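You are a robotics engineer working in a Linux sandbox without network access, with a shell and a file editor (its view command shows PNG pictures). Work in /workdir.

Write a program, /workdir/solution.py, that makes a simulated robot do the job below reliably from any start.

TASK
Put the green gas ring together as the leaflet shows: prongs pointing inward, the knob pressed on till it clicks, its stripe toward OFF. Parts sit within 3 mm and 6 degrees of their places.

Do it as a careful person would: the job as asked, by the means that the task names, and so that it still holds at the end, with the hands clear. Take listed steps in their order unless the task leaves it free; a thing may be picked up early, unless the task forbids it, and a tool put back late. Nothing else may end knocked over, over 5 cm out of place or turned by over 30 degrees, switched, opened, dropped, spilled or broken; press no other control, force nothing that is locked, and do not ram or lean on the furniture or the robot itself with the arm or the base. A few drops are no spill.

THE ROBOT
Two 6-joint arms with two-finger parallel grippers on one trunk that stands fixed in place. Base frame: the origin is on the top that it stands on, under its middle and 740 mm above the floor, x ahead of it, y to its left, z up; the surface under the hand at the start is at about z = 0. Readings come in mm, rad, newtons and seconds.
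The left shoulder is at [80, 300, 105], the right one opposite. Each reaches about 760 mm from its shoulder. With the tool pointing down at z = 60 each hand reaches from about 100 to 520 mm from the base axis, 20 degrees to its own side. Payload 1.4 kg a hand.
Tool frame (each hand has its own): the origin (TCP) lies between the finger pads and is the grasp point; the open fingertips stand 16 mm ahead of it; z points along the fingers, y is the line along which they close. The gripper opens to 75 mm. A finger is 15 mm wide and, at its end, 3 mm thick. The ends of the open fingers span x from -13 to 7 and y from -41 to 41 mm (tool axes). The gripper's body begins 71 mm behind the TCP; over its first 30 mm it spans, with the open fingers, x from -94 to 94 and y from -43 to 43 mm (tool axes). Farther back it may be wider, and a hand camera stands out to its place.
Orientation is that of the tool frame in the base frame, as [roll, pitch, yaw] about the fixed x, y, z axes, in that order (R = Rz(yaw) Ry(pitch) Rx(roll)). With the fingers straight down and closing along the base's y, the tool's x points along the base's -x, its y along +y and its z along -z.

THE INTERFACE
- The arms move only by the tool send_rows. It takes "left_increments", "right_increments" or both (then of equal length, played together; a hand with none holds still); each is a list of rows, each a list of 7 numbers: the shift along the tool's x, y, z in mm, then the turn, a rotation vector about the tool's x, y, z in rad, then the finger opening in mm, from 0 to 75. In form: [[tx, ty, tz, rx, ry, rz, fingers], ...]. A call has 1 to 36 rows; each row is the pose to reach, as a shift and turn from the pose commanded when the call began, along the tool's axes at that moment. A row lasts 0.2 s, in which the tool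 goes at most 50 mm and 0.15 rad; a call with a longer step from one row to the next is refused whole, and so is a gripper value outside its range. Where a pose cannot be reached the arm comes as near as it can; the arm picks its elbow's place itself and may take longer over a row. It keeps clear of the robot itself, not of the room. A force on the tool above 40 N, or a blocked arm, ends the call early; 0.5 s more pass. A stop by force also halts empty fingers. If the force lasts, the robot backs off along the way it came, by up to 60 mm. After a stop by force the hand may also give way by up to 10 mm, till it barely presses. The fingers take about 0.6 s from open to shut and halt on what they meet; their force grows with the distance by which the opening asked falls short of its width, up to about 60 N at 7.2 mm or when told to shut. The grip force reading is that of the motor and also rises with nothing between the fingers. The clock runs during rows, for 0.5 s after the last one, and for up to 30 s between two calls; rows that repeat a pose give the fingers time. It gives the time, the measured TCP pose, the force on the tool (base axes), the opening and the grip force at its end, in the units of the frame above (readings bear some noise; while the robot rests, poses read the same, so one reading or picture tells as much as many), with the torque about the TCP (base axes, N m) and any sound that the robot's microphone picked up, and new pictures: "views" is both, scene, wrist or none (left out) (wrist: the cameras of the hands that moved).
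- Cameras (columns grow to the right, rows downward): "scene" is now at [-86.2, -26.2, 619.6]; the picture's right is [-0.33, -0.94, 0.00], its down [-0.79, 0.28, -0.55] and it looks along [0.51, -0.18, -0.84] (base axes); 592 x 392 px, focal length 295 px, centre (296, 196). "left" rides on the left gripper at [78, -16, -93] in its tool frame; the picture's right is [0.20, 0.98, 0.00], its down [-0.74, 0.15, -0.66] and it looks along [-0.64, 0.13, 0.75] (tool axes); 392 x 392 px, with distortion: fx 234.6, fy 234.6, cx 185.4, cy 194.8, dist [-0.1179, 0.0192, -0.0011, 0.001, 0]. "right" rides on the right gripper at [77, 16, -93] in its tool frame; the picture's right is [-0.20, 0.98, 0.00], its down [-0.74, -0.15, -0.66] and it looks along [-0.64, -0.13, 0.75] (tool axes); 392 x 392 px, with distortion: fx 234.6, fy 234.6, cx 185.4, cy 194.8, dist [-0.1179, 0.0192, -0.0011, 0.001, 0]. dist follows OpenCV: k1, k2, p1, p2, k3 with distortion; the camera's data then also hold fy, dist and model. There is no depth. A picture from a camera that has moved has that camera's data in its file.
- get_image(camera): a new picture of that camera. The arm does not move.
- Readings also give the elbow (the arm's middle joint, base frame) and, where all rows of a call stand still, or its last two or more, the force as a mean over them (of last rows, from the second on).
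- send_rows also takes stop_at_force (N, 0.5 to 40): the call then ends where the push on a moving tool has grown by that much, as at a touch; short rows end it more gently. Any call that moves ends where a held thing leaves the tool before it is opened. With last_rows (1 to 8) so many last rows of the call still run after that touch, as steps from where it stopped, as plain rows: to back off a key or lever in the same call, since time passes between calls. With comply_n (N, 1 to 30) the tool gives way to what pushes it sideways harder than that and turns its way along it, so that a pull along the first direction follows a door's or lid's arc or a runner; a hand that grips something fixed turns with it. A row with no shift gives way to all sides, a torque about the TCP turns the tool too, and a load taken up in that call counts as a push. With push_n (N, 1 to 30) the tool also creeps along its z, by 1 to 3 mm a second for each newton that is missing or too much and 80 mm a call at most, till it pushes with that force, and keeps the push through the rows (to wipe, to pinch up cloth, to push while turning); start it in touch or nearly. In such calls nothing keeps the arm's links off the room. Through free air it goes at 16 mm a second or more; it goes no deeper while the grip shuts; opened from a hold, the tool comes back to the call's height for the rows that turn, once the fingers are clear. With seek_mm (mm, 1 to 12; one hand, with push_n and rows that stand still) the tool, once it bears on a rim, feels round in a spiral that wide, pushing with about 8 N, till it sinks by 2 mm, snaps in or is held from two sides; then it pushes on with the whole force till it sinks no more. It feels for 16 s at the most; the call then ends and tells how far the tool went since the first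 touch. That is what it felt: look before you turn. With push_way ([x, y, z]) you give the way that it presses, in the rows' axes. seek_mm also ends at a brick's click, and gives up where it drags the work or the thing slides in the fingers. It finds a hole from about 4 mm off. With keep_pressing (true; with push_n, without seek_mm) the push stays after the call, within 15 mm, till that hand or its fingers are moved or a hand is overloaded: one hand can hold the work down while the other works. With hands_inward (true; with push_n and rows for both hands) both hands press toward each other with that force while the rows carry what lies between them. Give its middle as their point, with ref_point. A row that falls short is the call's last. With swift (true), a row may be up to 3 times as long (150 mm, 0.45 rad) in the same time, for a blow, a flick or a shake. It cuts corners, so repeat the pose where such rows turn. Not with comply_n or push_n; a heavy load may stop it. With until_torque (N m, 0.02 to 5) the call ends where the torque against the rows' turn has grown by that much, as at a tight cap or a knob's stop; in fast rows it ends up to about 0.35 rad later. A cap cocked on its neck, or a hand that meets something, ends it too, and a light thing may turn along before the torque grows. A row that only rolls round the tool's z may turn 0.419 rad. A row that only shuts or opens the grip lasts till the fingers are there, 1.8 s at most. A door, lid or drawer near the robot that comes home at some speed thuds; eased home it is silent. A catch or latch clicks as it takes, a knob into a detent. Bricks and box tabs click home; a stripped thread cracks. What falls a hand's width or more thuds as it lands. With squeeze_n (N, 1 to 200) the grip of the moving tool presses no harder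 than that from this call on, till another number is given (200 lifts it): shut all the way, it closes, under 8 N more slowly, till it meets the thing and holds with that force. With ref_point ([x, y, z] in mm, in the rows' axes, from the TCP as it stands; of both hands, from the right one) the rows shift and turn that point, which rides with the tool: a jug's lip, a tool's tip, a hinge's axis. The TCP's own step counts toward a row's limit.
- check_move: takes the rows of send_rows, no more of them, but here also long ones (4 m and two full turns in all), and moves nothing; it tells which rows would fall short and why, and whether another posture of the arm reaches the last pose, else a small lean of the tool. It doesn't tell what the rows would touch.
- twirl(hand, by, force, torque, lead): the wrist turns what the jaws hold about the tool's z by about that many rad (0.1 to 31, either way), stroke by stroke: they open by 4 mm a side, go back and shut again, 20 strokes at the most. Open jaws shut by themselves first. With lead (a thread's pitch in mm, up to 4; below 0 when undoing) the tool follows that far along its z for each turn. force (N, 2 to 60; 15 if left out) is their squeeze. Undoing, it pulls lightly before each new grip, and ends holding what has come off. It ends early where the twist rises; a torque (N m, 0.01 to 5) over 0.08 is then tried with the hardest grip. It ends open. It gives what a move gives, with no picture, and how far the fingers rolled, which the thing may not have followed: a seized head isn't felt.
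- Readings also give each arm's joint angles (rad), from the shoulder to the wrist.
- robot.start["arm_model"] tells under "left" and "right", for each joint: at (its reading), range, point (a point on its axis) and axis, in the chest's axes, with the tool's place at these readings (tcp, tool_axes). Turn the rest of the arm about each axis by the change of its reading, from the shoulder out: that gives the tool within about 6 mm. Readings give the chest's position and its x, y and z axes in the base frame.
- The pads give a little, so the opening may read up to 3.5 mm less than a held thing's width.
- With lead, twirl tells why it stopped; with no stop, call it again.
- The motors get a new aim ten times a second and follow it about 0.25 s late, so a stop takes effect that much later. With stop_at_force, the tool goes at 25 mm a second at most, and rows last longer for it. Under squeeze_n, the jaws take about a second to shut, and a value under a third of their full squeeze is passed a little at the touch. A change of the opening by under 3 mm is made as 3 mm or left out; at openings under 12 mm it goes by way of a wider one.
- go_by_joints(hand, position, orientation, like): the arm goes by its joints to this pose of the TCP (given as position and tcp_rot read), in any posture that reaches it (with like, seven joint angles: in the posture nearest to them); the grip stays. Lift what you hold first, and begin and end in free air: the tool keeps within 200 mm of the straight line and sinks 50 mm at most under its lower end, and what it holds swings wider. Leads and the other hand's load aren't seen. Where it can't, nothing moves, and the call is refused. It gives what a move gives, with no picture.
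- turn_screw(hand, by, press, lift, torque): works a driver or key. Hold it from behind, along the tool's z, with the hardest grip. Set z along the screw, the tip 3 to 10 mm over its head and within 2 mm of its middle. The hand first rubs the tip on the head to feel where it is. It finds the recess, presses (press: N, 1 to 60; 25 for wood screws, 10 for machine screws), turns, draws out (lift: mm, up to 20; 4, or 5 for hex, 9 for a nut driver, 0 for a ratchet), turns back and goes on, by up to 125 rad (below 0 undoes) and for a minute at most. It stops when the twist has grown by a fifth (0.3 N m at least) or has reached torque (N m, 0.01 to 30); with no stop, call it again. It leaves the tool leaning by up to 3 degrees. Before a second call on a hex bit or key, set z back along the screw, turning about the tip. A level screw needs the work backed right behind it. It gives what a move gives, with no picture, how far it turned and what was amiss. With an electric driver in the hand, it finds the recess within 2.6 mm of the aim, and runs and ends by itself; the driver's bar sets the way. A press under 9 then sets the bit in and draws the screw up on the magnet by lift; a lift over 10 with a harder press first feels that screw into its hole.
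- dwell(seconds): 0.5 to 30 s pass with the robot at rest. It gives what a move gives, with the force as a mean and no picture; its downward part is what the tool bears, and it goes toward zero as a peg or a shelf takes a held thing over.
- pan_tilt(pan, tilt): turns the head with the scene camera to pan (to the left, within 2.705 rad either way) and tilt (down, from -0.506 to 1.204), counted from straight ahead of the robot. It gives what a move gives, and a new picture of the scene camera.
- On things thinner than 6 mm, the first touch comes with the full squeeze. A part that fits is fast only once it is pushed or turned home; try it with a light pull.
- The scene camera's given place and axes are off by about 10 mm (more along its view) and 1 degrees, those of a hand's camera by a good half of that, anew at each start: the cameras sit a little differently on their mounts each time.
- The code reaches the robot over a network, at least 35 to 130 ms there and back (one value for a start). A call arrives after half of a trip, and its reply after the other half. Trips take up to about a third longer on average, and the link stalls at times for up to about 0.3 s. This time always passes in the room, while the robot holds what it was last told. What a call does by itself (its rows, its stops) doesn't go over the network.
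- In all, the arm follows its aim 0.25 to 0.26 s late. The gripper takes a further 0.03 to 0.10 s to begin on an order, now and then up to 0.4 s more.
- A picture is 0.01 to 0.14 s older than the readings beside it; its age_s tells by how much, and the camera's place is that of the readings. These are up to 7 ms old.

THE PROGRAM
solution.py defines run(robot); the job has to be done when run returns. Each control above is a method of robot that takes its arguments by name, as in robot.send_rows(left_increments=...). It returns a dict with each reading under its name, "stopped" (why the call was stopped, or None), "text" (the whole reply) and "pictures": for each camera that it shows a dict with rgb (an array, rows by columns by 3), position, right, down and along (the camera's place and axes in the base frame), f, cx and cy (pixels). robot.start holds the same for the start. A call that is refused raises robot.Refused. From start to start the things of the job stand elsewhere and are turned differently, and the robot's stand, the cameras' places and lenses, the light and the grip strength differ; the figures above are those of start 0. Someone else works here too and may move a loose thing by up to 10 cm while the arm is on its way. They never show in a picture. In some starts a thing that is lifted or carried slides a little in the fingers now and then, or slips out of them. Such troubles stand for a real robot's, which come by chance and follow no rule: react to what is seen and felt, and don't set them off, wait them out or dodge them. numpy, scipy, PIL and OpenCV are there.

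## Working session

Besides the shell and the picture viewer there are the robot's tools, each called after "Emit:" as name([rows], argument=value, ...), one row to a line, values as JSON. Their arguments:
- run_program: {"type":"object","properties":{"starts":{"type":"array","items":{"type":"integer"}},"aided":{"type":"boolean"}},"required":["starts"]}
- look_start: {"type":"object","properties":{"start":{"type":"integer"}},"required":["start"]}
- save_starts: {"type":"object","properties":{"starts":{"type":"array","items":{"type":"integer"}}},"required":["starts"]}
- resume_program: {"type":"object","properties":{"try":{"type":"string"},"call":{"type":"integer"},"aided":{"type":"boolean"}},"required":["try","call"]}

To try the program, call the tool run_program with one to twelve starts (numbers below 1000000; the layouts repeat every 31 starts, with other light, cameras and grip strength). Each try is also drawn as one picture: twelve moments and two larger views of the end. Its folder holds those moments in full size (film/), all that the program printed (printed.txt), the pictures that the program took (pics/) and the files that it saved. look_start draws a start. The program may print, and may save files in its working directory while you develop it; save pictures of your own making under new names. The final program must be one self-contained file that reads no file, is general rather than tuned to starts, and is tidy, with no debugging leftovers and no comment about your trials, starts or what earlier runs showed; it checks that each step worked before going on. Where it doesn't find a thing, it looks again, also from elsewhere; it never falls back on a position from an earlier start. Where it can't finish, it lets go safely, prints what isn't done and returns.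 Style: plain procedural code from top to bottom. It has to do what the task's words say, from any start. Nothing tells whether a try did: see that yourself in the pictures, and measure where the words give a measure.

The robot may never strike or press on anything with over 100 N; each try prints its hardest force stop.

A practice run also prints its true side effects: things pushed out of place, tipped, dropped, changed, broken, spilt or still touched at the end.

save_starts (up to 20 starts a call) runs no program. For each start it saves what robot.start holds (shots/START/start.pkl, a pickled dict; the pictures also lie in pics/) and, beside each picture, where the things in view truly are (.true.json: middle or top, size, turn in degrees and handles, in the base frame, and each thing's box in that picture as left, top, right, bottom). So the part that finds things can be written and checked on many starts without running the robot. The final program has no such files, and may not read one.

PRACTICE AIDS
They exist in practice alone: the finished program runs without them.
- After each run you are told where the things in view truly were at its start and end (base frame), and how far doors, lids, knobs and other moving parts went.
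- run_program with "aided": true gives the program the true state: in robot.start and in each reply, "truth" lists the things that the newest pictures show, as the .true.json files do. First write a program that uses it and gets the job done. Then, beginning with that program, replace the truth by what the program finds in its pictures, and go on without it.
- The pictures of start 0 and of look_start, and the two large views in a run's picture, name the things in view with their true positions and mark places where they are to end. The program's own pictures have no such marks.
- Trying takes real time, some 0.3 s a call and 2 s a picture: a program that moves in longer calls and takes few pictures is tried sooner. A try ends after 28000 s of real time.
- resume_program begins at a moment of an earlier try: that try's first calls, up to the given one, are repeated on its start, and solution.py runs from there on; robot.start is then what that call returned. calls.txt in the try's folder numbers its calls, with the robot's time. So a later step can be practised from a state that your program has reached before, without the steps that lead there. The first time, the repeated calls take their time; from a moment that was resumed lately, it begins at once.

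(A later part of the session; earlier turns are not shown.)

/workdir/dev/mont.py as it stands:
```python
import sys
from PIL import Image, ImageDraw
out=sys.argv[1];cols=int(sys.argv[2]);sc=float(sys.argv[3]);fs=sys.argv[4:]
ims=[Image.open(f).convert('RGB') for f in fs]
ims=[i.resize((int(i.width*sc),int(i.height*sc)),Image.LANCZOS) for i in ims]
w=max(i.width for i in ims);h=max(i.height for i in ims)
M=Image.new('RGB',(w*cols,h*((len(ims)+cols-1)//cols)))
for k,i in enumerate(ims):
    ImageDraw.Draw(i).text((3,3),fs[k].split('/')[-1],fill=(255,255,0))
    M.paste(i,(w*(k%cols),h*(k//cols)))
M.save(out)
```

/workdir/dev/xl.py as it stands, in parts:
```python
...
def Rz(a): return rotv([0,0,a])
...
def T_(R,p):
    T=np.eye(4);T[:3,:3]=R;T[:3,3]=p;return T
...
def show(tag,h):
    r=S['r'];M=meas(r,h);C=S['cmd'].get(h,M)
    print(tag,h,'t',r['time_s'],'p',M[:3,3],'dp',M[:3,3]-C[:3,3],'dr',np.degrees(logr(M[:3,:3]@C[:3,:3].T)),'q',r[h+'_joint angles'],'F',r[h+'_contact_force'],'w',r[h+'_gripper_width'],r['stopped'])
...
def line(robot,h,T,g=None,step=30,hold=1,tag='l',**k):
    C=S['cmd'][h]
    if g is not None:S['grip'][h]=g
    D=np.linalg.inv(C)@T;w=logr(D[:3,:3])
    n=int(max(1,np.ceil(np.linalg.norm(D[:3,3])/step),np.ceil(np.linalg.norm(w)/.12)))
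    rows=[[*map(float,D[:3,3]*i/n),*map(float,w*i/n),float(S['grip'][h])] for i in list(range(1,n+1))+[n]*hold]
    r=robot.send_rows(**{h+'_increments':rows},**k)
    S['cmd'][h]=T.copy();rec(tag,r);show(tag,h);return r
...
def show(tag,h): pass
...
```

Emit:
run_program(starts=[4,21,22,12], aided=true)

```text
start 4: the program ran to its end; ended at 145 s after 102 calls; force stops 0; side effects: none; picture: runs/006_start4/film.png
truly, at the start (base frame, mm): gas ring body middle [344.0, 19.0, 37.0], turned -90.0 degrees; enamel drip dish middle [380.0, 218.0, 10.0], turned 89.0 degrees; burner head middle [144.0, 201.0, 16.0], turned -132.0 degrees; brass flame ring middle [387.0, 352.0, 7.0], turned 82.0 degrees; burner cap middle [3.0, -123.0, 8.0], turned 2.0 degrees; iron pot prong middle [284.0, -159.0, 44.0], turned -171.0 degrees; iron pot prong middle [291.0, -198.0, 44.0], turned -171.0 degrees; iron pot prong middle [297.0, -238.0, 44.0], turned -171.0 degrees; iron pot prong middle [304.0, -277.0, 44.0], turned -171.0 degrees; gas ring knob middle [115.0, -121.0, 14.0], turned 29.0 degrees; support rack middle [274.0, -221.0, 12.0], turned -81.0 degrees; wooden plunger middle [370.0, -485.0, 29.0], turned -90.0 degrees; drain plate middle [275.0, -485.0, 6.0], turned -90.0 degrees; rubber buffer middle [197.0, -520.0, 8.0], turned 90.0 degrees; leaflet middle [606.0, -30.0, 133.0], turned -90.0 degrees; press bar middle [380.0, -685.0, 7.0], turned -90.0 degrees
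truly, at the end (base frame, mm): gas ring body middle [344.0, 19.0, 37.0], turned -90.0 degrees; enamel drip dish middle [380.0, 218.0, 10.0], turned 89.0 degrees; burner head middle [144.0, 201.0, 16.0], turned -132.0 degrees; brass flame ring middle [387.0, 352.0, 7.0], turned 82.0 degrees; burner cap middle [3.0, -123.0, 8.0], turned 2.0 degrees; iron pot prong middle [284.0, -159.0, 44.0], turned -171.0 degrees; iron pot prong middle [291.0, -198.0, 44.0], turned -171.0 degrees; iron pot prong middle [297.0, -238.0, 44.0], turned -171.0 degrees; iron pot prong middle [304.0, -277.0, 44.0], turned -171.0 degrees; gas ring knob middle [115.0, -121.0, 14.0], turned 29.0 degrees; support rack middle [274.0, -221.0, 12.0], turned -81.0 degrees; wooden plunger middle [370.0, -485.0, 29.0], turned -90.0 degrees; drain plate middle [275.0, -485.0, 6.0], turned -90.0 degrees; press bar middle [380.0, -685.0, 7.0], turned -90.0 degrees; tofu press base middle [255.0, -685.0, 67.0], turned -90.0 degrees; tomato cup middle [175.0, 665.0, 21.0], turned -76.0 degrees

start 21: the program ran to its end; ended at 166 s after 102 calls; force stops 0; side effects: none; picture: runs/006_start21/film.png
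truly, at the start (base frame, mm): gas ring body middle [312.0, 5.0, 37.0], turned -90.0 degrees; enamel drip dish middle [345.0, 230.0, 10.0], turned -107.0 degrees; burner head middle [122.0, 123.0, 16.0], turned 67.0 degrees; brass flame ring middle [287.0, 400.0, 7.0], turned -124.0 degrees; burner cap middle [159.0, -242.0, 8.0], turned 44.0 degrees; iron pot prong middle [344.0, -169.0, 44.0], turned 162.0 degrees; iron pot prong middle [332.0, -207.0, 44.0], turned 162.0 degrees; iron pot prong middle [320.0, -245.0, 44.0], turned 162.0 degrees; iron pot prong middle [307.0, -283.0, 44.0], turned 162.0 degrees; gas ring knob middle [112.0, -70.0, 14.0], turned -155.0 degrees; support rack middle [307.0, -220.0, 12.0], turned -108.0 degrees; wooden plunger middle [370.0, -485.0, 29.0], turned -90.0 degrees; drain plate middle [275.0, -485.0, 6.0], turned -90.0 degrees; leaflet middle [588.0, -63.0, 133.0], turned -89.0 degrees; rubber buffer middle [197.0, -520.0, 8.0], turned 90.0 degrees; press bar middle [380.0, -685.0, 7.0], turned -90.0 degrees
truly, at the end (base frame, mm): gas ring body middle [312.0, 5.0, 37.0], turned -90.0 degrees; enamel drip dish middle [345.0, 230.0, 10.0], turned -107.0 degrees; burner head middle [122.0, 123.0, 16.0], turned 67.0 degrees; brass flame ring middle [287.0, 400.0, 7.0], turned -124.0 degrees; burner cap middle [159.0, -242.0, 8.0], turned 44.0 degrees; iron pot prong middle [344.0, -169.0, 44.0], turned 162.0 degrees; iron pot prong middle [332.0, -207.0, 44.0], turned 162.0 degrees; iron pot prong middle [320.0, -245.0, 44.0], turned 162.0 degrees; iron pot prong middle [307.0, -283.0, 44.0], turned 162.0 degrees; gas ring knob middle [112.0, -70.0, 14.0], turned -155.0 degrees; support rack middle [307.0, -220.0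, 12.0], turned -108.0 degrees; wooden plunger middle [370.0, -485.0, 29.0], turned -90.0 degrees; drain plate middle [275.0, -485.0, 6.0], turned -90.0 degrees; leaflet middle [588.0, -63.0, 133.0], turned -89.0 degrees; press bar middle [380.0, -685.0, 7.0], turned -90.0 degrees; tofu press base middle [255.0, -685.0, 67.0], turned -90.0 degrees

start 22: the program ran to its end; ended at 163 s after 102 calls; force stops 0; side effects: none; picture: runs/006_start22/film.png
truly, at the start (base frame, mm): gas ring body middle [329.0, -12.0, 37.0], turned -91.0 degrees; enamel drip dish middle [361.0, 228.0, 10.0], turned -160.0 degrees; burner head middle [130.0, 91.0, 16.0], turned -35.0 degrees; brass flame ring middle [188.0, 253.0, 7.0], turned 103.0 degrees; burner cap middle [252.0, -288.0, 8.0], turned -6.0 degrees; iron pot prong middle [373.0, -157.0, 44.0], turned 176.0 degrees; iron pot prong middle [371.0, -197.0, 44.0], turned 176.0 degrees; iron pot prong middle [368.0, -237.0, 44.0], turned 176.0 degrees; iron pot prong middle [365.0, -277.0, 44.0], turned 176.0 degrees; gas ring knob middle [111.0, -102.0, 14.0], turned 139.0 degrees; support rack middle [349.0, -215.0, 12.0], turned -94.0 degrees; wooden plunger middle [370.0, -485.0, 29.0], turned -90.0 degrees; drain plate middle [275.0, -485.0, 6.0], turned -90.0 degrees; leaflet middle [587.0, 112.0, 133.0], turned -90.0 degrees; rubber buffer middle [197.0, -520.0, 8.0], turned 90.0 degrees; press bar middle [380.0, -685.0, 7.0], turned -90.0 degrees
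truly, at the end (base frame, mm): gas ring body middle [329.0, -12.0, 37.0], turned -91.0 degrees; enamel drip dish middle [361.0, 228.0, 10.0], turned -160.0 degrees; burner head middle [130.0, 91.0, 16.0], turned -35.0 degrees; brass flame ring middle [188.0, 253.0, 7.0], turned 103.0 degrees; burner cap middle [252.0, -288.0, 8.0], turned -6.0 degrees; iron pot prong middle [373.0, -157.0, 44.0], turned 176.0 degrees; iron pot prong middle [371.0, -197.0, 44.0], turned 176.0 degrees; iron pot prong middle [368.0, -237.0, 44.0], turned 176.0 degrees; iron pot prong middle [365.0, -277.0, 44.0], turned 176.0 degrees; gas ring knob middle [111.0, -102.0, 14.0], turned 139.0 degrees; support rack middle [349.0, -215.0, 12.0], turned -94.0 degrees; wooden plunger middle [370.0, -485.0, 29.0], turned -90.0 degrees; drain plate middle [275.0, -485.0, 6.0], turned -90.0 degrees; leaflet middle [587.0, 112.0, 133.0], turned -90.0 degrees; press bar middle [380.0, -685.0, 7.0], turned -90.0 degrees; tofu press base middle [255.0, -685.0, 67.0], turned -90.0 degrees

start 12: the program ran to its end; ended at 145 s after 102 calls; force stops 0; side effects: none; picture: runs/006_start12/film.png
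truly, at the start (base frame, mm): gas ring body middle [285.0, -4.0, 37.0], turned -92.0 degrees; enamel drip dish middle [429.0, 286.0, 10.0], turned 117.0 degrees; burner head middle [255.0, 226.0, 16.0], turned -178.0 degrees; brass flame ring middle [78.0, 124.0, 7.0], turned 61.0 degrees; burner cap middle [255.0, -171.0, 8.0], turned 88.0 degrees; iron pot prong middle [364.0, -171.0, 44.0], turned -168.0 degrees; iron pot prong middle [372.0, -210.0, 44.0], turned -168.0 degrees; iron pot prong middle [381.0, -249.0, 44.0], turned -168.0 degrees; iron pot prong middle [389.0, -288.0, 44.0], turned -168.0 degrees; gas ring knob middle [162.0, -214.0, 14.0], turned -37.0 degrees; support rack middle [357.0, -234.0, 12.0], turned -78.0 degrees; wooden plunger middle [370.0, -485.0, 29.0], turned -90.0 degrees; drain plate middle [275.0, -485.0, 6.0], turned -90.0 degrees; leaflet middle [592.0, -48.0, 133.0], turned -98.0 degrees; rubber buffer middle [197.0, -520.0, 8.0], turned 90.0 degrees; press bar middle [380.0, -685.0, 7.0], turned -90.0 degrees
truly, at the end (base frame, mm): gas ring body middle [285.0, -4.0, 37.0], turned -92.0 degrees; enamel drip dish middle [429.0, 286.0, 10.0], turned 117.0 degrees; burner head middle [255.0, 226.0, 16.0], turned -178.0 degrees; brass flame ring middle [78.0, 124.0, 7.0], turned 61.0 degrees; burner cap middle [255.0, -171.0, 8.0], turned 88.0 degrees; iron pot prong middle [364.0, -171.0, 44.0], turned -168.0 degrees; iron pot prong middle [372.0, -210.0, 44.0], turned -168.0 degrees; iron pot prong middle [381.0, -249.0, 44.0], turned -168.0 degrees; iron pot prong middle [389.0, -288.0, 44.0], turned -168.0 degrees; gas ring knob middle [162.0, -214.0, 14.0], turned -37.0 degrees; support rack middle [357.0,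 -234.0, 12.0], turned -78.0 degrees; wooden plunger middle [370.0, -485.0, 29.0], turned -90.0 degrees; drain plate middle [275.0, -485.0, 6.0], turned -90.0 degrees; rubber buffer middle [197.0, -455.0, 8.0], turned 90.0 degrees; rubber buffer middle [197.0, -520.0, 8.0], turned 90.0 degrees; leaflet middle [592.0, -48.0, 133.0], turned -98.0 degrees
```

```bash
cd /workdir; python3 dev/mont.py v/a.png 6 0.85 $(ls runs/006_start21/pics/*t.png | awk 'NR>2 && NR%2==0')
```

```text
(no output)
```

View /workdir/v/a.png

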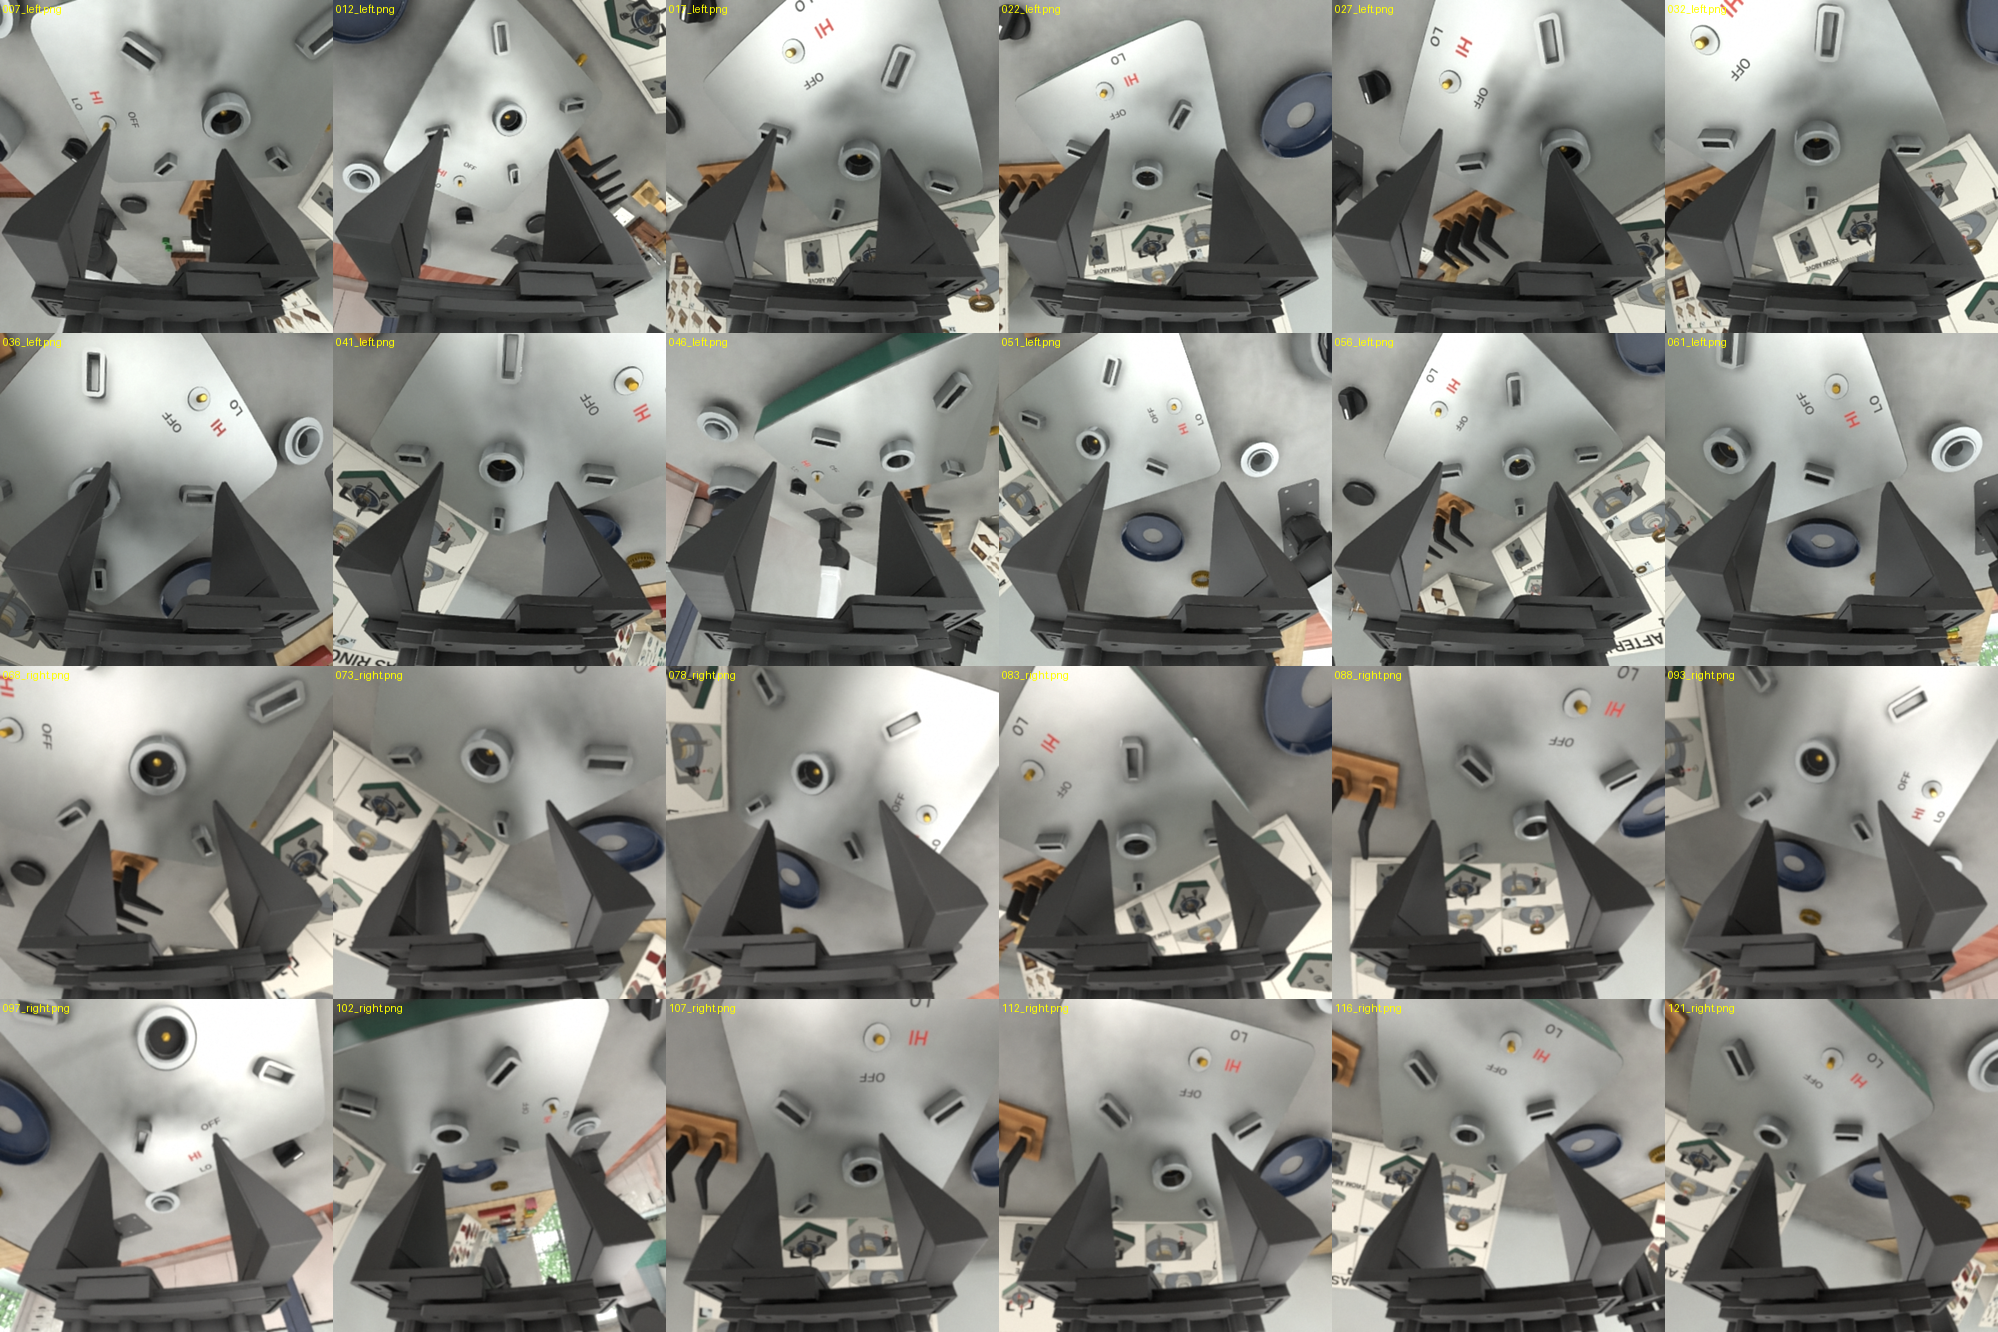

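```bash
cd /workdir/dev; cat > data.py <<'E'
from xl import *
import glob
def load(run):
    L=pickle.load(open(f'../runs/{run}/log.pkl','rb'));out=[]
    tr={}
    for l in L:
        t=l['r'].get('truth')
        if t:
            for x in (t['things'] if isinstance(t,dict) else t): tr.setdefault(x['name'],x)
    for l in L:
        if 'last' in l:
            for h,p in l['r']['pictures'].items():
                T=T_(np.c_[p['right'],p['down'],p['along']],p['position'])
                U,_,V=np.linalg.svd(T[:3,:3]);T[:3,:3]=U@V
                out.append(dict(h=h,p=p,T=T,r=l['last'],run=run,truth=tr,tag=l['tag']))
    return out
def proj(p,X):
    x=X[...,0]/X[...,2];y=X[...,1]/X[...,2]
    if 'dist' in p:
        k1,k2,p1,p2,_=p['dist'];r=np.minimum(x*x+y*y,3);k=1+k1*r+k2*r*r
        x,y=x*k+2*p1*x*y+p2*(r+2*x*x),y*k+p1*(r+2*y*y)+2*p2*x*y
    return np.stack([p['f']*x+p['cx'],p['f']*y+p['cy']],-1)
def ap(T,X): return X@T[:3,:3].T+T[:3,3]
def ortho(p,Tco,x0,x1,y0,y1,z,s):
    X,Y=np.meshgrid(np.arange(x0,x1,1/s),np.arange(y1,y0,-1/s))
    uv=proj(p,ap(Tco,np.stack([X,Y,X*0+z],-1))).astype(np.float32)
    return cv2.remap(p['rgb'],uv[...,0],uv[...,1],cv2.INTER_CUBIC)
def save(n,im): cv2.imwrite(f'../v/{n}.png',im[...,::-1])
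def grid(ims,c):
    h=max(i.shape[0] for i in ims);w=max(i.shape[1] for i in ims)
    M=np.zeros((h*((len(ims)+c-1)//c),w*c,3),np.uint8)
    for k,i in enumerate(ims):M[h*(k//c):h*(k//c)+i.shape[0],w*(k%c):w*(k%c)+i.shape[1]]=i
    return M
E
python3 -c "
from data import *
D=load('006_start21');b=D[0]['truth']['gas ring body'];print(b,len(D))
S_=T_(Rz(np.radians(b['yaw']+90)),[*b['centre'][:2],0])
ims=[]
for i in (3,7,19,21,29,45):
    d=D[i];im=ortho(d['p'],np.linalg.inv(d['T'])@S_,-160,160,-130,130,58,2)
    for x in range(-150,151,50):cv2.line(im,(2*(x+160),0),(2*(x+160),600),(255,0,255),1)
    for y in range(-100,101,50):cv2.line(im,(0,2*(130-y)),(700,2*(130-y)),(255,0,255),1)
    ims.append(im)
save('a',grid(ims,3))
"
```

```text
{'name': 'gas ring body', 'centre': [312.0, 5.0, 37.0], 'size': [206.0, 270.0, 74.0], 'yaw': -90.0, 'tilt': 0, 'foot_top_z': [0.0, 74.0]} 48
```

View /workdir/v/a.png

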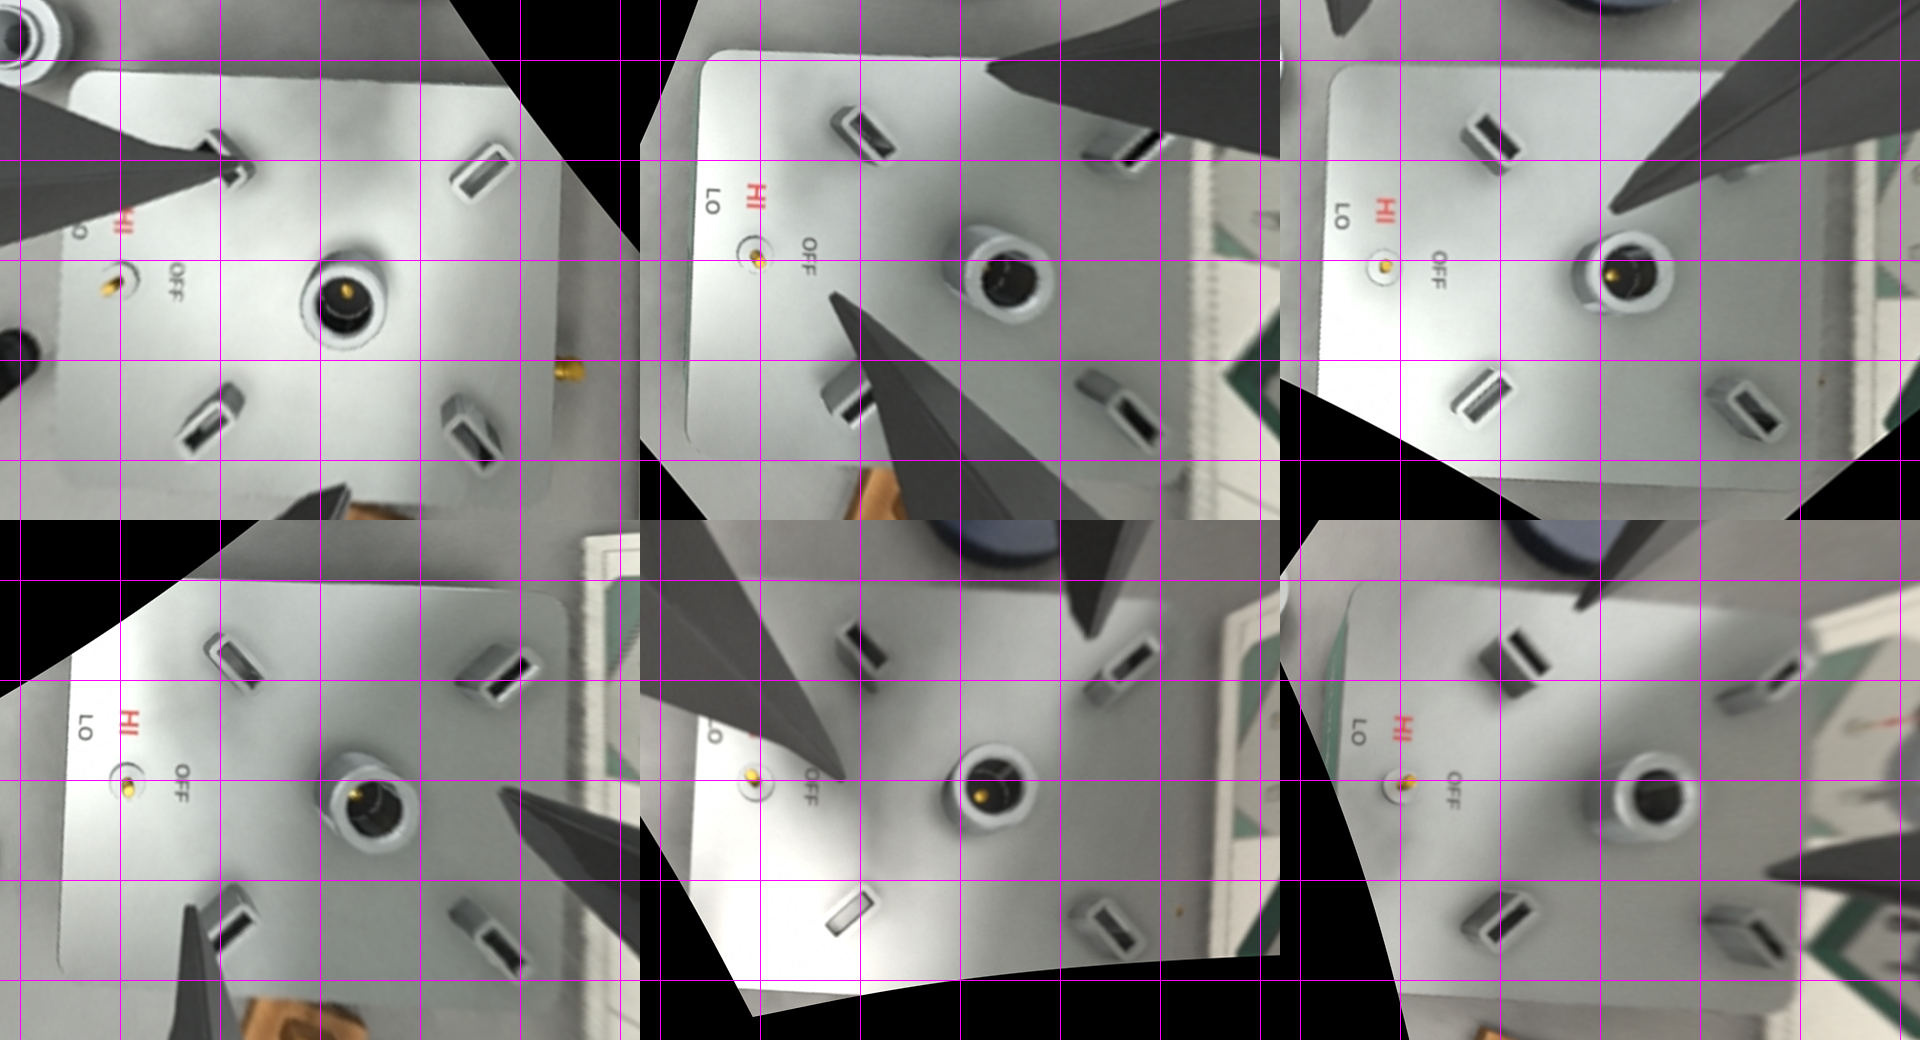

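```bash
mkdir -p /workdir/src; cd /workdir/src; cat > a_geo.py <<'E'
import cv2
import numpy as np
from scipy.spatial.transform import Rotation

# ---------------------------------------------------------------------------
# Poses: 4 x 4 matrices, mm and rad
# ---------------------------------------------------------------------------

DEG = np.pi / 180
UP = np.array([0.0, 0.0, 1.0])


def rot(vector):
    return cv2.Rodrigues(np.array(vector, float))[0]


def rot_vector(R):
    return Rotation.from_matrix(R[:3, :3]).as_rotvec()


def pose(p=(0, 0, 0), R=np.eye(3)):
    T = np.eye(4)
    T[:3, :3], T[:3, 3] = R, p
    return T


def rx(a):
    return rot([a, 0, 0])


def ry(a):
    return rot([0, a, 0])


def rz(a):
    return rot([0, 0, a])


def inv(T):
    return pose(-T[:3, :3].T @ T[:3, 3], T[:3, :3].T)


def apply(T, points):
    return np.asarray(points, float) @ T[:3, :3].T + T[:3, 3]


def nudge(T, twist):
    """T shifted and turned along its own axes."""
    return T @ pose(twist[:3], rot(twist[3:]))


def twist_to(A, B):
    """The twist for which nudge(A, twist) is B."""
    D = inv(A) @ B
    return np.r_[D[:3, 3], rot_vector(D)]


def adjoint(T):
    """Turns a twist about T's own frame into one about the frame that T is given in."""
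    R = T[:3, :3]
    return np.block([[R, np.cross(T[:3, 3], R.T).T], [np.zeros((3, 3)), R]])


def spread(x, y, z, about_x, about_y, about_z):
    """A covariance from standard deviations in mm and degrees."""
    return np.diag(np.array([x, y, z, about_x * DEG, about_y * DEG, about_z * DEG]) ** 2)


def yaw_of(T):
    return np.arctan2(T[1, 0], T[0, 0])


def lean_of(T):
    return np.arccos(np.clip(T[2, 2], -1, 1))


def wrap(a):
    return (a + np.pi) % (2 * np.pi) - np.pi


def norm(v):
    return np.linalg.norm(v, axis=-1)


def unit(v):
    return v / (norm(v)[..., None] + 1e-12)


E
cat > c_mesh.py <<'E'
# ---------------------------------------------------------------------------
# Shapes: triangles that hide things, and points on the edges that show in pictures
# ---------------------------------------------------------------------------

def loft(loops, tones, weights=None, spacing=2.0):
    """Joins closed loops by faces. Seen from outside, each loop runs to the right and the next lies above it.

    tones: how bright each band of faces looks (0 is like the background); weights: how far each loop's edge is trusted.
    """
    V = np.array(loops, float)
    W = np.roll(V, -1, axis=1)
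    N = unit(np.cross(W[1:] - V[:-1], V[1:] - W[:-1]))
    weights = np.ones(len(V)) if weights is None else weights
    triangles = np.concatenate([np.stack([V[:-1], W[:-1], W[1:]], 2), np.stack([V[:-1], W[1:], V[1:]], 2)])
    edges = []
    for i in range(len(V)):
        below, above = max(i - 1, 0), min(i, len(N) - 1)
        for j in range(V.shape[1]):
            tone = tones[below] if i else 0
            edges.append((V[i, j], W[i, j], N[above, j], N[below, j], tones[above], tone, weights[i]))
            if i < len(N):
                edges.append((V[i, j], V[i + 1, j], N[i, j - 1], N[i, j], tones[i], tones[i],
                              max(weights[i], weights[i + 1])))
    rows = []
    for a, b, left, right, left_tone, right_tone, weight in edges:
        length = norm(b - a)
        if length > 1e-6 and weight > 0:
            count = int(np.ceil(length / spacing))
            rows += [np.r_[a + (b - a) * (k + 0.5) / count, (b - a) / length, left, right, left_tone, right_tone,
                           weight * length / count / spacing] for k in range(count)]
    return {"triangles": triangles.reshape(-1, 3, 3), "edges": np.array(rows).reshape(-1, 15)}


def moved(shape, T):
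    edges = shape["edges"].copy()
    edges[:, :12] = (edges[:, :12].reshape(-1, 3) @ T[:3, :3].T).reshape(-1, 12)
    edges[:, :3] += T[:3, 3]
    return dict(shape, triangles=apply(T, shape["triangles"]), edges=edges)


def joined(shapes, **more):
    return dict({key: np.concatenate([s[key] for s in shapes]) for key in ("triangles", "edges")}, **more)


def level(outline, z):
    return np.c_[outline, np.full(len(outline), z)]


def circle(radius, z, count=48):
    a = np.arange(count) * 2 * np.pi / count
    return level(radius * np.c_[np.cos(a), np.sin(a)], z)


def oblong(x0, x1, half_width, z, corner=0.01, count=1):
    """A level rectangle with rounded corners."""
    points = []
    for k, (x, y) in enumerate([(x1 - corner, half_width - corner), (x0 + corner, half_width - corner),
                                (x0 + corner, corner - half_width), (x1 - corner, corner - half_width)]):
        a = (k + np.linspace(0, 1, count + 1)) * np.pi / 2
        points += list(np.c_[x + corner * np.cos(a), y + corner * np.sin(a)])
    return level(np.array(points), z)


def turned(profile, count=48):
    """A round shape from (radius, z, weight of this edge, tone of the face that follows)."""
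    return loft([circle(r, z, count) for r, z, _, _ in profile], [p[3] for p in profile], [p[2] for p in profile])


E
cat > e_fit.py <<'E'
# ---------------------------------------------------------------------------
# Fitting a shape to a picture
# ---------------------------------------------------------------------------

def project(picture, X):
    """Pixels of points given in the camera's frame."""
    z = np.maximum(X[..., 2], 1.0)
    x, y = X[..., 0] / z, X[..., 1] / z
    if "dist" in picture:
        k1, k2, p1, p2, _ = picture["dist"]
        r2 = np.minimum(x * x + y * y, 2.5)
        k = 1 + k1 * r2 + k2 * r2 * r2
        x, y = x * k + 2 * p1 * x * y + p2 * (r2 + 2 * x * x), y * k + p1 * (r2 + 2 * y * y) + 2 * p2 * x * y
    return np.stack([picture["f"] * x + picture["cx"], picture.get("fy", picture["f"]) * y + picture["cy"]], -1)


def sample(image, uv):
    return cv2.remap(image, uv.astype(np.float32), None, cv2.INTER_LINEAR, borderMode=cv2.BORDER_REPLICATE)


def hidden(X, triangles):
    """Which points lie behind a triangle; both in the camera's frame."""
    a, b, c = triangles.astype(np.float32).transpose(1, 0, 2)
    n = unit(np.cross(b - a, c - a))
    depth = (n * a).sum(1)
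    a, b, c, n, depth = (v[depth < 0] for v in (a, b, c, n, depth))
    X = X.astype(np.float32)
    behind = X @ n.T < depth - 0.25
    for p, q in ((a, b), (b, c), (c, a)):
        behind &= X @ np.cross(p, q).T <= 0
    return behind.any(1)


def visible_edges(shot, shape, T, blockers=()):
    """The edge points of a shape at T (camera frame) that show, with their contrast's sign (0: either)."""
    E = shape["edges"]
    X = apply(T, E[:, :3])
    ray = unit(X) @ T[:3, :3]
    left, right = -(E[:, 6:9] * ray).sum(1), -(E[:, 9:12] * ray).sum(1)
    sharp = (E[:, 6:9] * E[:, 9:12]).sum(1) < 0.85
    outline = (left > 0) != (right > 0)
    crease = (left > 0) & (right > 0) & (sharp | (E[:, 12] != E[:, 13]))
    sign = np.where(outline, np.where(left > 0, E[:, 12], -E[:, 13]), E[:, 12] - E[:, 13])
    if shape.get("plain"):
        crease &= sign != 0
    uv = project(shot, X)
    height, width = shot["rgb"].shape[:2]
    keep = (outline | crease) & (X[:, 2] > 30) & (uv > 3).all(1) & (uv < [width - 4, height - 4]).all(1)
    keep &= norm(X[:, :2]) < 1.5 * X[:, 2]
    index = np.flatnonzero(keep)
    index = index[shot["free"][uv[index, 1].round().astype(int), uv[index, 0].round().astype(int)]]
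    index = index[~hidden(X[index], np.concatenate([apply(T, shape["triangles"]), *blockers]))]
    scale = norm(np.cross(E[index, 3:6], ray[index])) * shot["f"] / norm(X[index])
    return {"points": E[index, :3], "along": E[index, 3:6], "sign": np.sign(sign[index]),
            "weight": E[index, 14] * np.minimum(scale, 1.5)}


def edge_geometry(shot, edges, T):
    """Pixels of the edge points, the unit vectors to their left, and how the pixels move with a twist of T."""
    X = apply(T, edges["points"])
    uv = project(shot, X)
    by_shift = np.stack([(project(shot, X + 0.01 * T[:3, k]) - uv) / 0.01 for k in range(3)], -1)
    by_turn = np.cross(edges["points"][:, None, :], by_shift)
    along = unit((by_shift @ edges["along"][:, :, None])[..., 0])
    return uv, np.c_[along[:, 1], -along[:, 0]], np.concatenate([by_shift, by_turn], -1)


def brightness(shot, shape, blur):
    key = (shape["mix"], blur)
    if key not in shot:
        grey = shot["rgb"].astype(np.float32) @ np.float32(shape["mix"])
        shot[key] = cv2.GaussianBlur(grey, (0, 0), blur)
    return shot[key]


def match_edges(shot, shape, edges, T, reach):
    """For each edge point: how far to its left the picture's edge lies, how clear that is, and the Jacobian."""
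    uv, normal, J = edge_geometry(shot, edges, T)
    steps = np.arange(-reach - 1.25, reach + 1.3, 0.5)
    across = uv[:, None] + steps[:, None] * normal[:, None]
    aside = 0.8 * normal[:, None, ::-1] * [1, -1]
    grey = brightness(shot, shape, 0.6)
    profile = sum(sample(grey, across + k * aside) for k in (-1, 0, 1)) / 3
    slope = (profile[:, 3:] - profile[:, :-3]) / 1.5
    steps = (steps[3:] + steps[:-3]) / 2
    slope = np.where(edges["sign"][:, None] == 0, np.abs(slope), slope * edges["sign"][:, None])
    before, middle, after = slope[:, :-2], slope[:, 1:-1], slope[:, 2:]
    peak = (middle >= before) & (middle > after) & (middle > 0)
    clear = np.where(peak, middle ** 2 / (middle ** 2 + 16), 0)
    merit = clear * np.abs(middle) ** 0.25 * np.exp(-0.5 * (steps[1:-1] / (0.7 * reach)) ** 2)
    best = np.arange(len(uv)), merit.argmax(1)
    fine = 0.25 * (after[best] - before[best]) / np.maximum(2 * middle[best] - before[best] - after[best], 1e-6)
    return steps[1:-1][best[1]] + np.clip(fine, -0.25, 0.25), clear[best], (normal[:, :, None] * J).sum(1)


def refine(shot, shape, edges, T, guess, prior, reaches):
    """Gauss-Newton on the edges. Gives the pose, the picture's information on it, and the share of edges found."""
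    for reach in reaches:
        offset, clear, J = match_edges(shot, shape, edges, T, reach)
        known, step = twist_to(T, guess), np.zeros(6)
        for _ in range(4):
            miss = offset - J @ step
            agree = clear / (1 + (miss / (0.4 * reach)) ** 2) ** 2
            weighted = J.T * (agree * edges["weight"])
            information = weighted @ J
            step = np.linalg.solve(information + prior, weighted @ offset + prior @ known)
        T = nudge(T, step)
    found = clear * np.exp(-0.5 * (miss / 0.7) ** 2)
    return T, information, found @ edges["weight"] / edges["weight"].sum()


def likely_twists(shot, shape, edges, T, covariance, count):
    """Tries many poses round T on a blurred picture and gives the best unlike ones."""
    rng = np.random.default_rng(0)
    uv, normal, J = edge_geometry(shot, edges, T)
    some = rng.choice(len(uv), 240, p=edges["weight"] / edges["weight"].sum())
    uv, normal, J, sign = uv[some], normal[some], J[some], edges["sign"][some]
    root = np.linalg.cholesky(covariance)
    _, sizes, modes = np.linalg.svd((normal[:, :, None] * J).sum(1) @ root / np.sqrt(len(uv)), full_matrices=False)
    root = root @ modes.T
    to_pixels = (J @ root).reshape(-1, 6).T.astype(np.float32)

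    def score(draws, blur):
        grey = brightness(shot, shape, blur)
        slopes = np.dstack([cv2.Sobel(grey, -1, 1, 0), cv2.Sobel(grey, -1, 0, 1)]) / 8
        slopes /= norm(slopes)[..., None] + 2.5
        slopes *= shot["free"][..., None]
        met = sample(slopes, uv.astype(np.float32) + (draws.astype(np.float32) @ to_pixels).reshape(len(draws), -1, 2))
        met = met[..., 0] * normal[:, 0].astype(np.float32) + met[..., 1] * normal[:, 1].astype(np.float32)
        return np.where(sign == 0, met * met, met * np.abs(met) * sign).mean(1) - 0.002 * (draws ** 2).sum(1)

    draws = rng.normal(size=(int(np.clip(np.prod(1 + 1.5 * sizes), 200, 12000)), 6)) * 1.2 * (sizes > 0.4)
    draws[0] = 0
    for blur, keep, jitter in ((1.8, 60, 1.2), (1.4, 30, 0.7), (1.0, 30, 0.4)):
        draws = draws[np.argsort(-score(draws, blur))[:keep]]
        trials = draws[:, None] + rng.normal(size=(len(draws), 24, 6)) * np.minimum(jitter / sizes, 0.4)
        trials[:, 0] = draws
        draws = trials[np.arange(len(draws)), score(trials.reshape(-1, 6), blur).reshape(-1, 24).argmax(1)]
    chosen = []
    for draw in draws[np.argsort(-score(draws, 1.0))]:
        if all(norm((draw - other) * sizes) > 1.2 for other in chosen):
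            chosen.append(draw)
    return [root @ draw for draw in chosen[:count]]


def locate(shot, shape, guess, covariance, blockers=(), tries=5):
    """Finds a shape near a guessed pose (camera frame). None if too little of it would show."""
    edges = visible_edges(shot, shape, guess, blockers)
    if edges["weight"].sum() < 8:
        return None
    prior, best = np.linalg.inv(covariance), None
    for twist in likely_twists(shot, shape, edges, guess, covariance, tries):
        T = nudge(guess, twist)
        for reaches in ((3, 2), (2, 1.5, 1.5)):
            edges = visible_edges(shot, shape, T, blockers)
            if edges["weight"].sum() < 8:
                break
            T, information, share = refine(shot, shape, edges, T, guess, prior, reaches)
        else:
            off = twist_to(guess, T)
            merit = share - 0.003 * off @ prior @ off
            if best is None or merit > best["merit"]:
                best = {"pose": T, "information": information, "share": share, "merit": merit,
                        "amount": edges["weight"].sum()}
    return best


E
cd ../dev; cat > v0.py <<'E'
import pickle,time,glob
for f in ('a_geo','c_mesh','e_fit'): exec(open(f'/workdir/src/{f}.py').read())
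from data import load,save,grid,ortho
np.set_printoptions(precision=2, suppress=True, linewidth=200)
def draw(shot,items,sc=3,box=None):
    im=cv2.resize(shot['rgb'],None,fx=sc,fy=sc,interpolation=cv2.INTER_CUBIC)
    for it in items:
        shape,T=it[:2]
        e=visible_edges(shot,shape,T,it[2] if len(it)>2 else ())
        if not len(e['points']):continue
        uv=project(shot,apply(T,e['points']))
        for (u,v),s in zip(uv,e['sign']):
            cv2.circle(im,(int(round((u+.5)*sc-.5)),int(round((v+.5)*sc-.5))),1 if sc>2 else 0,(255,0,0) if s else (0,255,0),-1)
    if box is not None: im=im[max(0,int(box[1]*sc)):int(box[3]*sc),max(0,int(box[0]*sc)):int(box[2]*sc)]
    return np.ascontiguousarray(im)
E
cat > st1.py <<'E'
from v0 import *
P0=dict(top=58,sz=72,sr=88,so=14.5,sw=6.6,si=11.5,sj=3.6,co=20,ci=14,cz=74,x0=-146,x1=102,hw=103,cr=14,kx=-118,kr=9,kz=61,pr=3,pz=72)
def stove(p):
    g=lambda k:p[k]
    top=g('top')
    plate=loft([oblong(g('x0'),g('x1'),g('hw'),z,g('cr'),5) for z in (8,top)]+[level(np.zeros((24,2)),top)],[0,0],[0,.5,0],4)
    sock=loft([oblong(-g('so'),g('so'),g('sw'),top,2.5,2),oblong(-g('so'),g('so'),g('sw'),g('sz'),2.5,2),oblong(-g('si'),g('si'),g('sj'),g('sz'),.3,2),oblong(-g('si'),g('si'),g('sj'),top,.3,2)],[0,0,-1],[0,.3,1,0])
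    collar=turned([(g('co'),top,0,0),(g('co'),g('cz'),.3,0),(g('ci'),g('cz'),1,-1),(g('ci'),top,0,0)])
    boss=turned([(g('kr'),top,0,0),(g('kr'),g('kz'),.5,0),(0,g('kz'),0,0)],24)
    pin=turned([(g('pr'),g('kz'),1,-1),(g('pr'),g('pz'),1,-1),(0,g('pz'),0,0)],16)
    return joined([plate,collar,moved(joined([boss,pin]),pose([g('kx'),0,0]))]+[moved(sock,pose(R=rz((45+90*k)*DEG))@pose([g('sr'),0,0])) for k in range(4)],mix=(.1,.3,.6))
def crude_free(p):
    g=p['rgb'].max(2);m=((g<105)).astype(np.uint8);m[:140]=0
    m=cv2.morphologyEx(m,cv2.MORPH_OPEN,np.ones((3,3)))
    return m
def shots(run):
    D=load(run)
    for h in ('left','right'):
        A=np.array([d['p']['rgb'].max(2) for d in D if d['h']==h])
        m=(np.percentile(A,70,axis=0)<112).astype(np.uint8);m[:135]=0;m[335:]=1
        m=cv2.dilate(m,np.ones((9,9)))
        for d in D:
            if d['h']==h:d['shot']=dict(d['p'],free=m==0)
    b=D[0]['truth']['gas ring body']
    for d in D:d['S']=pose([*b['centre'][:2],0],rz((b['yaw']+90)*DEG))@pose([11,0,0])
    return D
if __name__=='__main__':
    D=shots('006_start21');M=stove(P0);print(M['edges'].shape,M['triangles'].shape)
    ims=[]
    for i in (3,7,19,21,29,45):
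        d=D[i];t=time.time();G=inv(d['T'])@d['S']
        r=locate(d['shot'],M,G,spread(9,9,6,2.5,2.5,2.5))
        print(i,time.time()-t,r['share'],twist_to(G,r['pose'])/[1,1,1,DEG,DEG,DEG])
        ims.append(draw(d['shot'],[(M,r['pose'])],3,(40,0,360,220)))
    save('a',grid(ims,2))
E
python3 st1.py
```

```text
(4030, 15) (832, 3, 3)
3 0.18827366828918457 0.573997751893144 [  5.24 -13.82   2.33  -0.51  -1.69  -2.27]
7 0.17441606521606445 0.5159181719870605 [ 0.16 -2.92 -0.4  -0.93 -1.64 -2.3 ]
19 0.13145017623901367 0.5386646589430305 [-1.51 -7.05 -1.7   1.2  -2.54 -2.13]
21 0.16084671020507812 0.5277399521734852 [ 6.45 -6.3   0.72 -1.28 -2.1  -2.26]
29 0.1599721908569336 0.4745563726574286 [-0.62 -6.95 -1.97  1.3   0.24 -3.19]
45 0.15983819961547852 0.42819900796561905 [ 3.08 -7.74 -6.67  1.1   1.33 -3.24]
```

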